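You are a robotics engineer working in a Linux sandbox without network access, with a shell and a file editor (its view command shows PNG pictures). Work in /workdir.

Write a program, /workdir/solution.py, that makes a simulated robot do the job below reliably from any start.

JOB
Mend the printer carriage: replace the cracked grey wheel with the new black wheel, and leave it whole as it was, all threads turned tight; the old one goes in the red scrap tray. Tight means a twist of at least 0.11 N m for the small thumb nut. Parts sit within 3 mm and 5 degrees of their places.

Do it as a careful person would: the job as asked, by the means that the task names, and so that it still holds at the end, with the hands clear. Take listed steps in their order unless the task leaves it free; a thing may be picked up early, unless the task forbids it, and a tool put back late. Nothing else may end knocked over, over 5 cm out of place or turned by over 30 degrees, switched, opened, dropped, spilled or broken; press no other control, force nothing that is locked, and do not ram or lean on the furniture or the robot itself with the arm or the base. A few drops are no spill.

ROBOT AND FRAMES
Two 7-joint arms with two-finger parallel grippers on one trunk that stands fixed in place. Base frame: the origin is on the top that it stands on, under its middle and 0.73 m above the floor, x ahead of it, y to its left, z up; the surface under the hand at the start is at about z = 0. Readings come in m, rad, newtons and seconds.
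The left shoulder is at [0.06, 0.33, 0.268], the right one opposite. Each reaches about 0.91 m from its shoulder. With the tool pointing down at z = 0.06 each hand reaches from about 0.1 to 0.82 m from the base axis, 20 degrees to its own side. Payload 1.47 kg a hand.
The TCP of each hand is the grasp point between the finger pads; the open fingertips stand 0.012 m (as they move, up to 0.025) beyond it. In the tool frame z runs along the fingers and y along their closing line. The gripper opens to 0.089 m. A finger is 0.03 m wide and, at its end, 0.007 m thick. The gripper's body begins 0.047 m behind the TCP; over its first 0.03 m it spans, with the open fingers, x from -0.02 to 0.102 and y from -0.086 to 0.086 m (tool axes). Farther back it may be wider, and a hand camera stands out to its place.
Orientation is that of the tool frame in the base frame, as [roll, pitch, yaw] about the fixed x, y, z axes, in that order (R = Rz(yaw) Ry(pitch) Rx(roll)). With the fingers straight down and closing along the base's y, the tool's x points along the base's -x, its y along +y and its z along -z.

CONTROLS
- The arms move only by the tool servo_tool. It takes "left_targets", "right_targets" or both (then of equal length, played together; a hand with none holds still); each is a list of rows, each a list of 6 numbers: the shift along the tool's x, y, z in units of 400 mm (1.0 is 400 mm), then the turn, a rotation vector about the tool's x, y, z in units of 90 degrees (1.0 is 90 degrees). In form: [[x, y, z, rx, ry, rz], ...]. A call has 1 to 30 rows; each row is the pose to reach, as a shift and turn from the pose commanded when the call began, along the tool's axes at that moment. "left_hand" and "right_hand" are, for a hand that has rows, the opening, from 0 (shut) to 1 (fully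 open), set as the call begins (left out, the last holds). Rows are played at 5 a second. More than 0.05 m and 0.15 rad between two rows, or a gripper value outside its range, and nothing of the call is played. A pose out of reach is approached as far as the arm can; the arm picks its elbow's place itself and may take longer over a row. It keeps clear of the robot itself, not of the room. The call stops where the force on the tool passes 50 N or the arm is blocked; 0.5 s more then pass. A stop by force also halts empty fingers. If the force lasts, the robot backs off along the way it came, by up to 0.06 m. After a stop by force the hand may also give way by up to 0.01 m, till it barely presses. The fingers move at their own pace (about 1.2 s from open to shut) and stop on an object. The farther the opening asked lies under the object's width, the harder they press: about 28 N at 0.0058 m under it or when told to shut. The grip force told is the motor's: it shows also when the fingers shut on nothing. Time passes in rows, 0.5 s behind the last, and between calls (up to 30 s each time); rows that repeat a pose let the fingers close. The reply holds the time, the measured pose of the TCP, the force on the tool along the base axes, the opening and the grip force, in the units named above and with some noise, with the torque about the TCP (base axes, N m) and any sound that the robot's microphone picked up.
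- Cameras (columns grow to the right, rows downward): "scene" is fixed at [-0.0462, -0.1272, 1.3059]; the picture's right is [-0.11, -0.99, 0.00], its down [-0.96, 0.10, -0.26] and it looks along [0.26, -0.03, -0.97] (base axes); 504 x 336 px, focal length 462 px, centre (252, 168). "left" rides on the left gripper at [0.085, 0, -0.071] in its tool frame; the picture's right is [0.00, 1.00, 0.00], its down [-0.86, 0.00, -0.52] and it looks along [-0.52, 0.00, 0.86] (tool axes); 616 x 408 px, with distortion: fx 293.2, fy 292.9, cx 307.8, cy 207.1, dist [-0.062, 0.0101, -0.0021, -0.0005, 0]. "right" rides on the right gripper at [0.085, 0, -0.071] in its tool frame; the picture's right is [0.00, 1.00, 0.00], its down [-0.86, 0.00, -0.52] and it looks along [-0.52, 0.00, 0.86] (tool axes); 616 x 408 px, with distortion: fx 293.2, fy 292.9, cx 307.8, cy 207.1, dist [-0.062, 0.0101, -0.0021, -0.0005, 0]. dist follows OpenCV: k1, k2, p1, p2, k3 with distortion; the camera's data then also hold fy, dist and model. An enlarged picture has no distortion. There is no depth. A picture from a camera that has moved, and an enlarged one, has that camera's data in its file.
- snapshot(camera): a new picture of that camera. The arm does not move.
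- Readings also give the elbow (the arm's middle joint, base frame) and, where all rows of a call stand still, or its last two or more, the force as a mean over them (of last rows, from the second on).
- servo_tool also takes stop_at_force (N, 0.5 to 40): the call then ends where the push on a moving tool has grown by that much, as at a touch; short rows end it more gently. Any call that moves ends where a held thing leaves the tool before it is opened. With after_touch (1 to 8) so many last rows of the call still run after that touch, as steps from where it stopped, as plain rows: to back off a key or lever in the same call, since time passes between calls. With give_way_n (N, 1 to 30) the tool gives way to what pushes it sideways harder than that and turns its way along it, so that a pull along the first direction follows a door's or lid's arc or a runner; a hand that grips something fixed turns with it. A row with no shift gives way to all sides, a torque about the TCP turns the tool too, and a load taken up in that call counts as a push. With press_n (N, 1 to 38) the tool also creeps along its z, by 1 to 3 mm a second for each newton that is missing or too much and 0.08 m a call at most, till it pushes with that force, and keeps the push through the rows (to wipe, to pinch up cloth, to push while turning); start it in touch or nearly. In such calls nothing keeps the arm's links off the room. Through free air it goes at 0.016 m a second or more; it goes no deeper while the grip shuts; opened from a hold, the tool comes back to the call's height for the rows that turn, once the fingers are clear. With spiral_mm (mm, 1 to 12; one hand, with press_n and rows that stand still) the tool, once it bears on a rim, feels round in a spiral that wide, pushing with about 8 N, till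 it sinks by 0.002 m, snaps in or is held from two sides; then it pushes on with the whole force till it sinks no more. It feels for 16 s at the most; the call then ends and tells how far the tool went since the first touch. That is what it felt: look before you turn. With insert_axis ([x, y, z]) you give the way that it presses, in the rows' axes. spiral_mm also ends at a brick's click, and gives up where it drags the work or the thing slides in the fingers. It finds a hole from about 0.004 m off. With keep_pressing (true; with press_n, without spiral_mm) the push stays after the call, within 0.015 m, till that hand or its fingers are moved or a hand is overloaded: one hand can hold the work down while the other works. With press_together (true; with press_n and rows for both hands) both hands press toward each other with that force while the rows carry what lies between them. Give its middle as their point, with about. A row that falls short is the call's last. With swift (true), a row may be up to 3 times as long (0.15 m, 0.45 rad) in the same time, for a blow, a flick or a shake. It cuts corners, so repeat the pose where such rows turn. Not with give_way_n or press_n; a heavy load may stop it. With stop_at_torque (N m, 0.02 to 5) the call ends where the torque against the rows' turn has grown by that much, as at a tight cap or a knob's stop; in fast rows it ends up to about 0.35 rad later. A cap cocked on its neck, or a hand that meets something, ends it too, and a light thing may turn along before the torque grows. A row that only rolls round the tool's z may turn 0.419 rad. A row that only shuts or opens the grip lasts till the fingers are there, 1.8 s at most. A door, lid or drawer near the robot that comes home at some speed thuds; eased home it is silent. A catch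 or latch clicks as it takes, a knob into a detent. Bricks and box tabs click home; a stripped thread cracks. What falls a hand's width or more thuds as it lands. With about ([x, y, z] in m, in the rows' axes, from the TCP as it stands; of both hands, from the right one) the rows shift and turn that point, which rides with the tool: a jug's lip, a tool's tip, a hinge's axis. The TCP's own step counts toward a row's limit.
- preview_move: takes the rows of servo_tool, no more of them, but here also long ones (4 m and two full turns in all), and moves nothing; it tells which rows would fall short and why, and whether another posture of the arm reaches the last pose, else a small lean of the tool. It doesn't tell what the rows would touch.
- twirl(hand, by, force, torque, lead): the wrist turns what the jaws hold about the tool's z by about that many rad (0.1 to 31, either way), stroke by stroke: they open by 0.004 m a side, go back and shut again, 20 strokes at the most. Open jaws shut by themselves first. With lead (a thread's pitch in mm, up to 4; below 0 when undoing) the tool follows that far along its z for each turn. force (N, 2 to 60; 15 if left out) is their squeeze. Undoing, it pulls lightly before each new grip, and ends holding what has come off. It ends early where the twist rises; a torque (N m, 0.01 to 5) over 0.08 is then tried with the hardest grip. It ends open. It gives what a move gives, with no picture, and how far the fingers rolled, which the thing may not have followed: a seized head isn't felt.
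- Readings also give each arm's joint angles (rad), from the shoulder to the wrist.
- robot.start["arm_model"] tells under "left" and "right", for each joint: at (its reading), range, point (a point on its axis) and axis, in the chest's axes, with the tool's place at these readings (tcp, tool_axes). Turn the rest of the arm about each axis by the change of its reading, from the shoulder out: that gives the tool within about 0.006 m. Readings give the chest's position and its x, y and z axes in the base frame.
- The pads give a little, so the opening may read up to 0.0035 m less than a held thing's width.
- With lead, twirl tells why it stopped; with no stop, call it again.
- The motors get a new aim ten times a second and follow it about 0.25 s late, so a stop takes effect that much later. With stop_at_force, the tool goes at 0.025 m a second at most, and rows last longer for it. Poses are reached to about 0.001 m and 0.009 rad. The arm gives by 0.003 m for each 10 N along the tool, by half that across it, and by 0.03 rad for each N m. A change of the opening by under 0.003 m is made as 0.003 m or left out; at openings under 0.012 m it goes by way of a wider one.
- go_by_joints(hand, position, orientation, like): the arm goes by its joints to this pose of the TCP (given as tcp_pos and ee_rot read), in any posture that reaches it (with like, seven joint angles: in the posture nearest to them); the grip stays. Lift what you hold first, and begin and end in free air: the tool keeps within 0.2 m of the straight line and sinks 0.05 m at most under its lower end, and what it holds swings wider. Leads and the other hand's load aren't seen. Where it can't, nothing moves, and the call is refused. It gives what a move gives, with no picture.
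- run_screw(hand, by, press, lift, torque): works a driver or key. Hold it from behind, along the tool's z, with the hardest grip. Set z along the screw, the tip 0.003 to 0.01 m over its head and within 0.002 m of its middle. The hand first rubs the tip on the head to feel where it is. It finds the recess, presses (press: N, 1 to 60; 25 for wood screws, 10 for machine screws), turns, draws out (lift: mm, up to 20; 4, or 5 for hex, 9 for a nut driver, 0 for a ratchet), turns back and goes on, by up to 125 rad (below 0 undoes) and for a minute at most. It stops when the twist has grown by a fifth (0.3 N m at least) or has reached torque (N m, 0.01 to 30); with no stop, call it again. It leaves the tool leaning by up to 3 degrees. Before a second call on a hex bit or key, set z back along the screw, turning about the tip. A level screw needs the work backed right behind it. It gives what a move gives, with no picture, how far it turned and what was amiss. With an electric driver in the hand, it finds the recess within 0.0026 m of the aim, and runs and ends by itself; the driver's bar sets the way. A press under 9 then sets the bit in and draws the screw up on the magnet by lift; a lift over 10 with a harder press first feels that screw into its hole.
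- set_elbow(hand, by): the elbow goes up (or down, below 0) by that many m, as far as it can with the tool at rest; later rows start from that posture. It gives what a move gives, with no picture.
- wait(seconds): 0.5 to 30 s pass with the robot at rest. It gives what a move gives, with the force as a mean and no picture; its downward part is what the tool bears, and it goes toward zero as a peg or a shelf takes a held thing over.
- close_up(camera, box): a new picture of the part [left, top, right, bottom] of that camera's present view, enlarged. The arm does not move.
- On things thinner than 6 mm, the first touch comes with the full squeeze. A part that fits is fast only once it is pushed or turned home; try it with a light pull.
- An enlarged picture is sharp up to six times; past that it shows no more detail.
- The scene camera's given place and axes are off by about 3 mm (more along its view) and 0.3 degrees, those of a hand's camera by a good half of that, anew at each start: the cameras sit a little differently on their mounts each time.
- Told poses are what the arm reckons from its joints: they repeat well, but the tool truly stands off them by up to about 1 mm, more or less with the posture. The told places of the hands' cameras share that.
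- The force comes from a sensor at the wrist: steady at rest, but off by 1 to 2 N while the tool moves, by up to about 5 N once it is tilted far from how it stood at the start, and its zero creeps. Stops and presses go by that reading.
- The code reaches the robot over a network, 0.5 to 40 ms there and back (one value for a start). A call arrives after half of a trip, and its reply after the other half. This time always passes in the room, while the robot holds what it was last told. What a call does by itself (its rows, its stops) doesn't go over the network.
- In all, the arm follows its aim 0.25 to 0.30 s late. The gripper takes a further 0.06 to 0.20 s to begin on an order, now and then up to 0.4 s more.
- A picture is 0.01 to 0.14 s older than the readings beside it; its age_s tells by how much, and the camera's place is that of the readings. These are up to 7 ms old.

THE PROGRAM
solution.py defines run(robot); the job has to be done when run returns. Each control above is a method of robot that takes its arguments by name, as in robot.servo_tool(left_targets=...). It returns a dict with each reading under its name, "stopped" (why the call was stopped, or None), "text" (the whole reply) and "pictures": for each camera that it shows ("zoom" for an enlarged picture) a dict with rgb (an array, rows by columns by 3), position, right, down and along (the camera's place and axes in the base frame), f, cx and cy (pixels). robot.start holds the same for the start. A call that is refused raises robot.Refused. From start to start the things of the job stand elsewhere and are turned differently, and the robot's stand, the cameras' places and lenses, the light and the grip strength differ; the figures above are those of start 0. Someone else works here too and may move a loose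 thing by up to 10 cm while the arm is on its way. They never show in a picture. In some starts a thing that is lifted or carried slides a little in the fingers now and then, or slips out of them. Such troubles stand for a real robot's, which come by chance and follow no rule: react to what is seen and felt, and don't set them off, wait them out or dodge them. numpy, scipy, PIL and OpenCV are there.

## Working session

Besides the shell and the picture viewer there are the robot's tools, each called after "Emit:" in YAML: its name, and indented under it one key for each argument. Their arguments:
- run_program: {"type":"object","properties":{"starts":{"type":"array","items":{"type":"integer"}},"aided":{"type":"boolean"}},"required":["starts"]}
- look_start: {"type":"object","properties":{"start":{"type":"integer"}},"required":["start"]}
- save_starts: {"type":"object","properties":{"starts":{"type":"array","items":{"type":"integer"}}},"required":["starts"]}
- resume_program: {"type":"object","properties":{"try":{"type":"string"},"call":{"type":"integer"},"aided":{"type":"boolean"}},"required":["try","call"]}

Start 0 reads:
clock: 0.0
left_tcp_pos: [0.3911, 0.029, 0.3084]
left_ee_rot: [3.141, 0.001, 3.141]
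left_wrist_force: [0.0, 0.0, 0.2]
left_torque: [0.0, 0.01, 0.0]
left_width: 0.0889
left_grasp_force: 0.3
left_joint angles: [0.548, -0.112, 0.18, 1.93, 0.021, 1.319, -2.421]
left_elbow: [0.0709, 0.3121, 0.5647]
right_tcp_pos: [0.4946, -0.4356, 0.3152]
right_ee_rot: [-3.141, 0.0, -3.141]
right_wrist_force: [-0.1, -0.1, 0.1]
right_torque: [0.02, -0.02, 0.0]
right_width: 0.0889
right_grasp_force: 0.1
right_joint angles: [-1.0, -0.147, 0.709, 1.911, 0.098, 1.344, 2.822]
right_elbow: [0.087, -0.3089, 0.5639]
chest position: [0.0001, -0.0, 0.2678]
chest axes: [[1.0, -0.0004, 0.0], [0.0004, 1.0, 0.0], [0.0, 0.0, 1.0]]
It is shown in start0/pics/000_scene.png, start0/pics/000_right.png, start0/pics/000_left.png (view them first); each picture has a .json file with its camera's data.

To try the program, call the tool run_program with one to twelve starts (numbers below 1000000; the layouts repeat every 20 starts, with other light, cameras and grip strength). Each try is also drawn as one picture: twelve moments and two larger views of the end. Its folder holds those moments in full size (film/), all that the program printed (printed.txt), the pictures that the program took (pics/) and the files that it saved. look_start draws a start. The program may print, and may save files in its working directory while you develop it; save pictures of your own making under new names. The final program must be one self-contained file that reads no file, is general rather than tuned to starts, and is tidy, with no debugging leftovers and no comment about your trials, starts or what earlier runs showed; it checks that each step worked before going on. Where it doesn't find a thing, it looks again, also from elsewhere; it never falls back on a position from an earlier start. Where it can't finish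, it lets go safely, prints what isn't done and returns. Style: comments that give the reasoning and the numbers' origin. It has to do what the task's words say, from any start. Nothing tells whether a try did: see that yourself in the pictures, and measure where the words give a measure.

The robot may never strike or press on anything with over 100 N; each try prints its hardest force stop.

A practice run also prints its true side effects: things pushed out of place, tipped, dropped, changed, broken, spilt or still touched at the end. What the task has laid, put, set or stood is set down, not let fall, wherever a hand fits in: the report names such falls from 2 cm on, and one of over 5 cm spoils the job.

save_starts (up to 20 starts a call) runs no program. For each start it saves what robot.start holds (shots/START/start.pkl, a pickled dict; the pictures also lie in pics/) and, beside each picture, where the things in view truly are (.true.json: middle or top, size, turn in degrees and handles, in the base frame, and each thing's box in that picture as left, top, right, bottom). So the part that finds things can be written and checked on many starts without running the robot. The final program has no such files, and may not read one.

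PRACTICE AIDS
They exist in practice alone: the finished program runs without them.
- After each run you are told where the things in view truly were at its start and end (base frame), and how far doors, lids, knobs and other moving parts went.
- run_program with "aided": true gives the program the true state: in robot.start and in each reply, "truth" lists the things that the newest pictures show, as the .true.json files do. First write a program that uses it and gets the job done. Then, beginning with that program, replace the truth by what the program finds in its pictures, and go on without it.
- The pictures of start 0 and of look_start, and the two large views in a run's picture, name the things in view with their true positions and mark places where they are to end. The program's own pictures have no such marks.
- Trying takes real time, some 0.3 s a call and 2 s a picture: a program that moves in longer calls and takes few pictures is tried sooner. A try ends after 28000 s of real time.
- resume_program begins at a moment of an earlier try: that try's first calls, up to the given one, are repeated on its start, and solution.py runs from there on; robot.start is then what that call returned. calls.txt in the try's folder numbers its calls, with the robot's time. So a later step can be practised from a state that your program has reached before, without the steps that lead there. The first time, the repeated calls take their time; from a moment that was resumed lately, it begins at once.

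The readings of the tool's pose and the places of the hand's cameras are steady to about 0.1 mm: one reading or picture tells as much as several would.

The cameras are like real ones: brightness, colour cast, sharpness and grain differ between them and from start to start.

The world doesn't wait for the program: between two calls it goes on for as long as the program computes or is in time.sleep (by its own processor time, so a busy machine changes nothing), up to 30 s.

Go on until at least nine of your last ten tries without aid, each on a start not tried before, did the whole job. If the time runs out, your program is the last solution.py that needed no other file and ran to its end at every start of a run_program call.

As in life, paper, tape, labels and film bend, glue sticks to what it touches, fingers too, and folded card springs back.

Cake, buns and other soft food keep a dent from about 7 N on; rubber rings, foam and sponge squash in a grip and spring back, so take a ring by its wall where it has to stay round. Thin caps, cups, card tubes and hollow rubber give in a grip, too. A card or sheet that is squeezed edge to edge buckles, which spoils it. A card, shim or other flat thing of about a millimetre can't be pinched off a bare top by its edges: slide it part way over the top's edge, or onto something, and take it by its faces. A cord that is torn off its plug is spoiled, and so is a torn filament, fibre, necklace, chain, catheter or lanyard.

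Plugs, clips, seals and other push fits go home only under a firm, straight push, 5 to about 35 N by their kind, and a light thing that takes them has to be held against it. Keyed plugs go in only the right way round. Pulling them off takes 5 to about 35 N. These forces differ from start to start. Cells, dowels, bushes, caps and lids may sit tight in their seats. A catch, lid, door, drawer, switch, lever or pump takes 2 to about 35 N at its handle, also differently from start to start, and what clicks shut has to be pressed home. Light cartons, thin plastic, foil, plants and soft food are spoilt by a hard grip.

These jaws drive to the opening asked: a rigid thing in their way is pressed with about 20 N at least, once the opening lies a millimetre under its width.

```bash
cd /workdir; ls -laR . | head -50; cat start0/pics/*.json; nproc; free -g; python3 -c "import numpy, scipy, cv2, PIL; print(numpy.__version__, scipy.__version__, cv2.__version__, PIL.__version__)"; python3 --version
```

```text
.:
total 16
drwxr-xr-x  4 agent agent 4096 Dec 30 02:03 .
drwxr-xr-x 22 root  root  4096 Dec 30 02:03 ..
drwxr-xr-x  2 agent agent 4096 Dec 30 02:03 pics
drwxr-xr-x  3 agent agent 4096 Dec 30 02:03 start0

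./pics:
total 8
drwxr-xr-x 2 agent agent 4096 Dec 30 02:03 .
drwxr-xr-x 4 agent agent 4096 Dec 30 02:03 ..

./start0:
total 12
drwxr-xr-x 3 agent agent 4096 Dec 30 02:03 .
drwxr-xr-x 4 agent agent 4096 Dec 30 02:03 ..
drwxr-xr-x 2 agent agent 4096 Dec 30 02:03 pics

./start0/pics:
total 1028
drwxr-xr-x 2 agent agent   4096 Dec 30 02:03 .
drwxr-xr-x 3 agent agent   4096 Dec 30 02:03 ..
-rw-r--r-- 1 agent agent    275 Jan  1  1970 000_left.json
-rw-r--r-- 1 agent agent 383739 Jan  1  1970 000_left.png
-rw-r--r-- 1 agent agent    276 Jan  1  1970 000_right.json
-rw-r--r-- 1 agent agent 340247 Jan  1  1970 000_right.png
-rw-r--r-- 1 agent agent    201 Jan  1  1970 000_scene.json
-rw-r--r-- 1 agent agent 300779 Jan  1  1970 000_scene.png
{"position": [0.3063, 0.0296, 0.3804], "right": [0.0007, 1.0, -0.0007], "down": [0.8555, -0.0002, 0.5179], "along": [0.5179, -0.0009, -0.8555], "f": 293.2, "cx": 307.8, "cy": 207.1, "fy": 292.9, "dist": [-0.062, 0.0101, -0.0021, -0.0005, 0], "model": "radial", "age_s": 0.02}{"position": [0.4084, -0.4359, 0.3858], "right": [0.001, 1.0, -0.0007], "down": [0.8558, -0.0005, 0.5174], "along": [0.5174, -0.0011, -0.8558], "f": 293.2, "cx": 307.8, "cy": 207.1, "fy": 292.9, "dist": [-0.062, 0.0101, -0.0021, -0.0005, 0], "model": "radial", "age_s": 0.043}{"position": [-0.0462, -0.1272, 1.3059], "right": [-0.1054, -0.9944, 0.0], "down": [-0.9598, 0.1017, -0.2616], "along": [0.2602, -0.0276, -0.9652], "f": 461.6, "cx": 252.0, "cy": 168.0, "age_s": 0.041}2
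               total        used        free      shared  buff/cache   available
Mem:               3           0           3           0           0           3
Swap:              0           0           0
2.3.5 1.16.1 4.12.0 12.3.0
Python 3.13.15
```

View /workdir/start0/pics/000_scene.png

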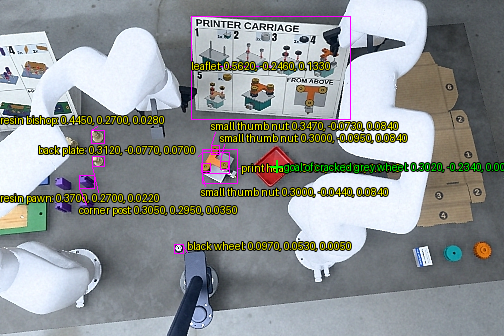

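View /workdir/start0/pics/000_left.png

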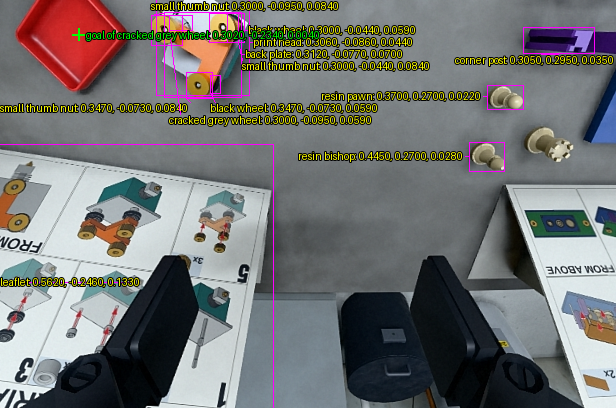

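View /workdir/start0/pics/000_right.png

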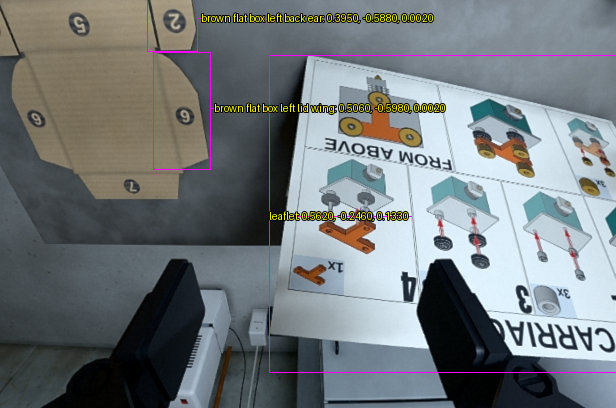

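Emit:
save_starts:
  starts: [0,1,2,3,4,5,6,7,8,9,10,11,12,13,14,15,16,17,18,19]

```text
shots/0: start.pkl, pics/000_scene.true.json, pics/000_right.true.json, pics/000_left.true.json
shots/1: start.pkl, pics/000_scene.true.json, pics/000_right.true.json, pics/000_left.true.json
shots/2: start.pkl, pics/000_scene.true.json, pics/000_right.true.json, pics/000_left.true.json
shots/3: start.pkl, pics/000_scene.true.json, pics/000_right.true.json, pics/000_left.true.json
shots/4: start.pkl, pics/000_scene.true.json, pics/000_right.true.json, pics/000_left.true.json
shots/5: start.pkl, pics/000_scene.true.json, pics/000_right.true.json, pics/000_left.true.json
shots/6: start.pkl, pics/000_scene.true.json, pics/000_right.true.json, pics/000_left.true.json
shots/7: start.pkl, pics/000_scene.true.json, pics/000_right.true.json, pics/000_left.true.json
shots/8: start.pkl, pics/000_scene.true.json, pics/000_right.true.json, pics/000_left.true.json
shots/9: start.pkl, pics/000_scene.true.json, pics/000_right.true.json, pics/000_left.true.json
shots/10: start.pkl, pics/000_scene.true.json, pics/000_right.true.json, pics/000_left.true.json
shots/11: start.pkl, pics/000_scene.true.json, pics/000_right.true.json, pics/000_left.true.json
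shots/12: start.pkl, pics/000_scene.true.json, pics/000_right.true.json, pics/000_left.true.json
shots/13: start.pkl, pics/000_scene.true.json, pics/000_right.true.json, pics/000_left.true.json
shots/14: start.pkl, pics/000_scene.true.json, pics/000_right.true.json, pics/000_left.true.json
shots/15: start.pkl, pics/000_scene.true.json, pics/000_right.true.json, pics/000_left.true.json
shots/16: start.pkl, pics/000_scene.true.json, pics/000_right.true.json, pics/000_left.true.json
shots/17: start.pkl, pics/000_scene.true.json, pics/000_right.true.json, pics/000_left.true.json
shots/18: start.pkl, pics/000_scene.true.json, pics/000_right.true.json, pics/000_left.true.json
shots/19: start.pkl, pics/000_scene.true.json, pics/000_right.true.json, pics/000_left.true.json
```

```bash
cd /workdir; ls shots/0 shots/0/pics; python3 -c "
import json
for c in ['scene','left']:
    d=json.load(open(f'shots/0/pics/000_{c}.true.json'))
    if isinstance(d,dict): 
        for k,v in d.items(): print(k,v)
    else:
        for t in d: print(t)
import pickle
s=pickle.load(open('shots/0/start.pkl','rb'))
for k,v in s.items():
    if k!='pictures': print(k,repr(v))
print({k:{a:(b if a!='rgb' else b.shape) for a,b in v.items()} for k,v in s['pictures'].items()})
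"
```

```text
shots/0:
pics
start.pkl

shots/0/pics:
000_left.json
000_left.png
000_left.true.json
000_right.json
000_right.png
000_right.true.json
000_scene.json
000_scene.png
000_scene.true.json
time_s 0.0
things [{'name': 'print head', 'centre': [0.306, -0.086, 0.044], 'size': [0.08, 0.085, 0.088], 'yaw': -32.0, 'tilt': 0, 'foot_top_z': [0.0, 0.088], 'box': [202, 149, 237, 183]}, {'name': 'black wheel', 'centre': [0.097, 0.053, 0.005], 'size': [0.024, 0.024, 0.01], 'yaw': -124.0, 'tilt': 0, 'foot_top_z': [0.0, 0.01], 'box': [174, 244, 183, 253]}, {'name': 'black wheel', 'centre': [0.3, -0.044, 0.059], 'size': [0.024, 0.024, 0.01], 'yaw': -32.0, 'tilt': 0, 'foot_top_z': [0.054, 0.064]}, {'name': 'black wheel', 'centre': [0.347, -0.073, 0.059], 'size': [0.024, 0.024, 0.01], 'yaw': -32.0, 'tilt': 0, 'foot_top_z': [0.054, 0.064]}, {'name': 'back plate', 'centre': [0.312, -0.077, 0.07], 'size': [0.074, 0.06, 0.012], 'yaw': -32.0, 'tilt': 0, 'foot_top_z': [0.064, 0.076], 'box': [202, 152, 229, 173]}, {'name': 'small thumb nut', 'centre': [0.3, -0.095, 0.084], 'size': [0.022, 0.022, 0.014], 'yaw': -32.0, 'tilt': 0, 'foot_top_z': [0.077, 0.091], 'box': [220, 161, 228, 169]}, {'name': 'small thumb nut', 'centre': [0.3, -0.044, 0.084], 'size': [0.022, 0.022, 0.014], 'yaw': -32.0, 'tilt': 0, 'foot_top_z': [0.077, 0.091], 'box': [201, 163, 210, 171]}, {'name': 'small thumb nut', 'centre': [0.347, -0.073, 0.084], 'size': [0.022, 0.022, 0.014], 'yaw': -32.0, 'tilt': 0, 'foot_top_z': [0.077, 0.091], 'box': [211, 145, 219, 154]}, {'name': 'cracked grey wheel', 'centre': [0.3, -0.095, 0.059], 'size': [0.024, 0.024, 0.01], 'yaw': -32.0, 'tilt': 0, 'foot_top_z': [0.054, 0.064]}, {'name': 'red scrap tray', 'top': [0.302, -0.234, 0.004], 'size': [0.074, 0.094], 'yaw': 37.0}, {'name': 'leaflet',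 'centre': [0.562, -0.246, 0.133], 'size': [0.42, 0.193, 0.265], 'yaw': -100.0, 'tilt': 0, 'foot_top_z': [0.0, 0.265], 'box': [191, 16, 350, 119]}, {'name': 'brown flat box left lid wing', 'centre': [0.506, -0.598, 0.002], 'handles': [[0.517, -0.583, 0.002]], 'moves': 'turns', 'axis': [1.0, 0.0, 0.0], 'pivot': [0.502, -0.618, 0.002], 'now': 0.0, 'shut_open': [90.0, 0.0]}, {'name': 'brown flat box left back ear', 'centre': [0.395, -0.588, 0.002], 'handles': [[0.417, -0.598, 0.002]], 'moves': 'turns', 'axis': [0.0, -1.0, 0.0], 'pivot': [0.366, -0.587, 0.002], 'now': 0.0, 'shut_open': [90.0, 0.0]}, {'name': 'resin pawn', 'centre': [0.37, 0.27, 0.022], 'size': [0.026, 0.026, 0.045], 'yaw': 180.0, 'tilt': 0, 'foot_top_z': [0.0, 0.045], 'box': [92, 156, 104, 166]}, {'name': 'resin bishop', 'centre': [0.445, 0.27, 0.028], 'size': [0.031, 0.031, 0.055], 'yaw': 180.0, 'tilt': 0, 'foot_top_z': [0.0, 0.055], 'box': [91, 130, 104, 143]}, {'name': 'corner post', 'centre': [0.305, 0.295, 0.035], 'size': [0.02, 0.02, 0.069], 'yaw': -90.0, 'tilt': 0, 'foot_top_z': [0.0, 0.069], 'box': [79, 175, 94, 188]}]
time_s 0.0
things [{'name': 'print head', 'centre': [0.306, -0.086, 0.044], 'size': [0.08, 0.085, 0.088], 'yaw': -32.0, 'tilt': 0, 'foot_top_z': [0.0, 0.088], 'box': [156, -13, 249, 95]}, {'name': 'black wheel', 'centre': [0.097, 0.053, 0.005], 'size': [0.024, 0.024, 0.01], 'yaw': -124.0, 'tilt': 0, 'foot_top_z': [0.0, 0.01]}, {'name': 'black wheel', 'centre': [0.3, -0.044, 0.059], 'size': [0.024, 0.024, 0.01], 'yaw': -32.0, 'tilt': 0, 'foot_top_z': [0.054, 0.064], 'box': [227, 13, 244, 42]}, {'name': 'black wheel', 'centre': [0.347, -0.073, 0.059], 'size': [0.024, 0.024, 0.01], 'yaw': -32.0, 'tilt': 0, 'foot_top_z': [0.054, 0.064], 'box': [210, 75, 220, 93]}, {'name': 'back plate', 'centre':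 [0.312, -0.077, 0.07], 'size': [0.074, 0.06, 0.012], 'yaw': -32.0, 'tilt': 0, 'foot_top_z': [0.064, 0.076], 'box': [164, 12, 241, 97]}, {'name': 'small thumb nut', 'centre': [0.3, -0.095, 0.084], 'size': [0.022, 0.022, 0.014], 'yaw': -32.0, 'tilt': 0, 'foot_top_z': [0.077, 0.091], 'box': [151, 15, 182, 45]}, {'name': 'small thumb nut', 'centre': [0.3, -0.044, 0.084], 'size': [0.022, 0.022, 0.014], 'yaw': -32.0, 'tilt': 0, 'foot_top_z': [0.077, 0.091], 'box': [209, 13, 238, 42]}, {'name': 'small thumb nut', 'centre': [0.347, -0.073, 0.084], 'size': [0.022, 0.022, 0.014], 'yaw': -32.0, 'tilt': 0, 'foot_top_z': [0.077, 0.091], 'box': [186, 72, 212, 98]}, {'name': 'cracked grey wheel', 'centre': [0.3, -0.095, 0.059], 'size': [0.024, 0.024, 0.01], 'yaw': -32.0, 'tilt': 0, 'foot_top_z': [0.054, 0.064], 'box': [169, 15, 192, 30]}, {'name': 'red scrap tray', 'top': [0.302, -0.234, 0.004], 'size': [0.074, 0.094], 'yaw': 37.0}, {'name': 'leaflet', 'centre': [0.562, -0.246, 0.133], 'size': [0.42, 0.193, 0.265], 'yaw': -100.0, 'tilt': 0, 'foot_top_z': [0.0, 0.265], 'box': [-11, 144, 273, 425]}, {'name': 'brown flat box left lid wing', 'centre': [0.506, -0.598, 0.002], 'handles': [[0.517, -0.583, 0.002]], 'moves': 'turns', 'axis': [1.0, 0.0, 0.0], 'pivot': [0.502, -0.618, 0.002], 'now': 0.0, 'shut_open': [90.0, 0.0]}, {'name': 'brown flat box left back ear', 'centre': [0.395, -0.588, 0.002], 'handles': [[0.417, -0.598, 0.002]], 'moves': 'turns', 'axis': [0.0, -1.0, 0.0], 'pivot': [0.366, -0.587, 0.002], 'now': 0.0, 'shut_open': [90.0, 0.0]}, {'name': 'resin pawn', 'centre': [0.37, 0.27, 0.022], 'size': [0.026, 0.026, 0.045], 'yaw': 180.0, 'tilt': 0, 'foot_top_z': [0.0, 0.045], 'box': [487, 85, 523, 109]}, {'name': 'resin bishop', 'centre': [0.445, 0.27, 0.028], 'size': [0.031, 0.031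, 0.055], 'yaw': 180.0, 'tilt': 0, 'foot_top_z': [0.0, 0.055], 'box': [469, 142, 504, 171]}, {'name': 'corner post', 'centre': [0.305, 0.295, 0.035], 'size': [0.02, 0.02, 0.069], 'yaw': -90.0, 'tilt': 0, 'foot_top_z': [0.0, 0.069], 'box': [523, 27, 594, 53]}]
stopped None
text 'clock: 0.0\nleft_tcp_pos: [0.3911, 0.029, 0.3084]\nleft_ee_rot: [3.141, 0.001, 3.141]\nleft_wrist_force: [0.0, 0.0, 0.2]\nleft_torque: [0.0, 0.01, 0.0]\nleft_width: 0.0889\nleft_grasp_force: 0.3\nleft_joint angles: [0.548, -0.112, 0.18, 1.93, 0.021, 1.319, -2.421]\nleft_elbow: [0.0709, 0.3121, 0.5647]\nright_tcp_pos: [0.4946, -0.4356, 0.3152]\nright_ee_rot: [-3.141, 0.0, -3.141]\nright_wrist_force: [-0.1, -0.1, 0.1]\nright_torque: [0.02, -0.02, 0.0]\nright_width: 0.0889\nright_grasp_force: 0.1\nright_joint angles: [-1.0, -0.147, 0.709, 1.911, 0.098, 1.344, 2.822]\nright_elbow: [0.087, -0.3089, 0.5639]\nchest position: [0.0001, -0.0, 0.2678]\nchest axes: [[1.0, -0.0004, 0.0], [0.0004, 1.0, 0.0], [0.0, 0.0, 1.0]]'
clock 0.0
left_tcp_pos [0.3911, 0.029, 0.3084]
left_ee_rot [3.141, 0.001, 3.141]
left_wrist_force [0.0, 0.0, 0.2]
left_torque [0.0, 0.01, 0.0]
left_width 0.0889
left_grasp_force 0.3
left_joint angles [0.548, -0.112, 0.18, 1.93, 0.021, 1.319, -2.421]
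left_elbow [0.0709, 0.3121, 0.5647]
right_tcp_pos [0.4946, -0.4356, 0.3152]
right_ee_rot [-3.141, 0.0, -3.141]
right_wrist_force [-0.1, -0.1, 0.1]
right_torque [0.02, -0.02, 0.0]
right_width 0.0889
right_grasp_force 0.1
right_joint angles [-1.0, -0.147, 0.709, 1.911, 0.098, 1.344, 2.822]
right_elbow [0.087, -0.3089, 0.5639]
chest position [0.0001, -0.0, 0.2678]
chest axes [[1.0, -0.0004, 0.0], [0.0004, 1.0, 0.0], [0.0, 0.0, 1.0]]
arm_model {'left': {'at': [0.54751, -0.1117, 0.17942, 1.93086, 0.02025, 1.31964, -2.42077], 'range': [[-3.05433, 3.05433], [-2.02458, 2.05949], [-3.05433, 3.05433], [-0.05236, 3.15905], [-3.05433, 3.05433], [-1.65806, 3.10669], [-3.05433, 3.05433]], 'point': [[0.06, 0.33, 0.0], [0.06, 0.33, 0.0], [0.0321, 0.347, 0.2912], [0.071, 0.3123, 0.297], [0.3337, 0.0794, 0.2873], [0.3337, 0.0794, 0.2873], [0.3909, 0.0292, 0.1904]], 'axis': [[0.0, 0.0, -1.0], [0.5206, 0.8538, 0.0], [0.0952, -0.0581, -0.9938], [0.6637, 0.7477, 0.0199], [-0.7279, 0.6395, 0.2475], [0.6601, 0.7512, 0.0003], [-0.001, 0.0005, 1.0]], 'slides': [False, False, False, False, False, False, False], 'tcp': [0.391, 0.0291, 0.0406], 'tool_axes': [[-1.0, 0.0001, -0.001], [0.0001, 1.0, -0.0005], [0.001, -0.0005, -1.0]]}, 'right': {'at': [-0.99955, -0.14731, 0.70791, 1.91044, 0.09809, 1.34408, 2.82272], 'range': [[-3.05433, 3.05433], [-2.02458, 2.05949], [-3.05433, 3.05433], [-0.05236, 3.15905], [-3.05433, 3.05433], [-1.65806, 3.10669], [-3.05433, 3.05433]], 'point': [[0.06, -0.33, 0.0], [0.06, -0.33, 0.0], [0.0367, -0.2938, 0.2899], [0.0868, -0.3085, 0.2957], [0.4225, -0.4115, 0.294], [0.4225, -0.4115, 0.294], [0.4947, -0.4354, 0.1971]], 'axis': [[0.0, 0.0, 1.0], [0.8412, 0.5407, 0.0], [-0.0794, 0.1235, 0.9892], [0.2914, 0.9518, -0.0955], [0.9253, -0.3058, -0.2244], [0.3138, 0.9495, 0.0],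 [0.0004, -0.0002, -1.0]], 'slides': [False, False, False, False, False, False, False], 'tcp': [0.4948, -0.4354, 0.0473], 'tool_axes': [[-1.0, 0.0002, -0.0004], [0.0002, 1.0, -0.0002], [0.0004, -0.0002, -1.0]]}}
{'scene': {'position': array([-0.0462, -0.1272,  1.3059]), 'right': array([-0.1054, -0.9944,  0.    ]), 'down': array([-0.9598,  0.1017, -0.2616]), 'along': array([ 0.2602, -0.0276, -0.9652]), 'f': 461.6, 'cx': 252.0, 'cy': 168.0, 'age_s': 0.041, 'rgb': (336, 504, 3)}, 'right': {'position': array([ 0.4084, -0.4359,  0.3858]), 'right': array([ 1.e-03,  1.e+00, -7.e-04]), 'down': array([ 8.558e-01, -5.000e-04,  5.174e-01]), 'along': array([ 0.5174, -0.0011, -0.8558]), 'f': 293.2, 'cx': 307.8, 'cy': 207.1, 'fy': 292.9, 'dist': array([-0.062 ,  0.0101, -0.0021, -0.0005,  0.    ]), 'model': 'radial', 'age_s': 0.043, 'rgb': (408, 616, 3)}, 'left': {'position': array([0.3063, 0.0296, 0.3804]), 'right': array([ 7.e-04,  1.e+00, -7.e-04]), 'down': array([ 8.555e-01, -2.000e-04,  5.179e-01]), 'along': array([ 0.5179, -0.0009, -0.8555]), 'f': 293.2, 'cx': 307.8, 'cy': 207.1, 'fy': 292.9, 'dist': array([-0.062 ,  0.0101, -0.0021, -0.0005,  0.    ]), 'model': 'radial', 'age_s': 0.02, 'rgb': (408, 616, 3)}}
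```

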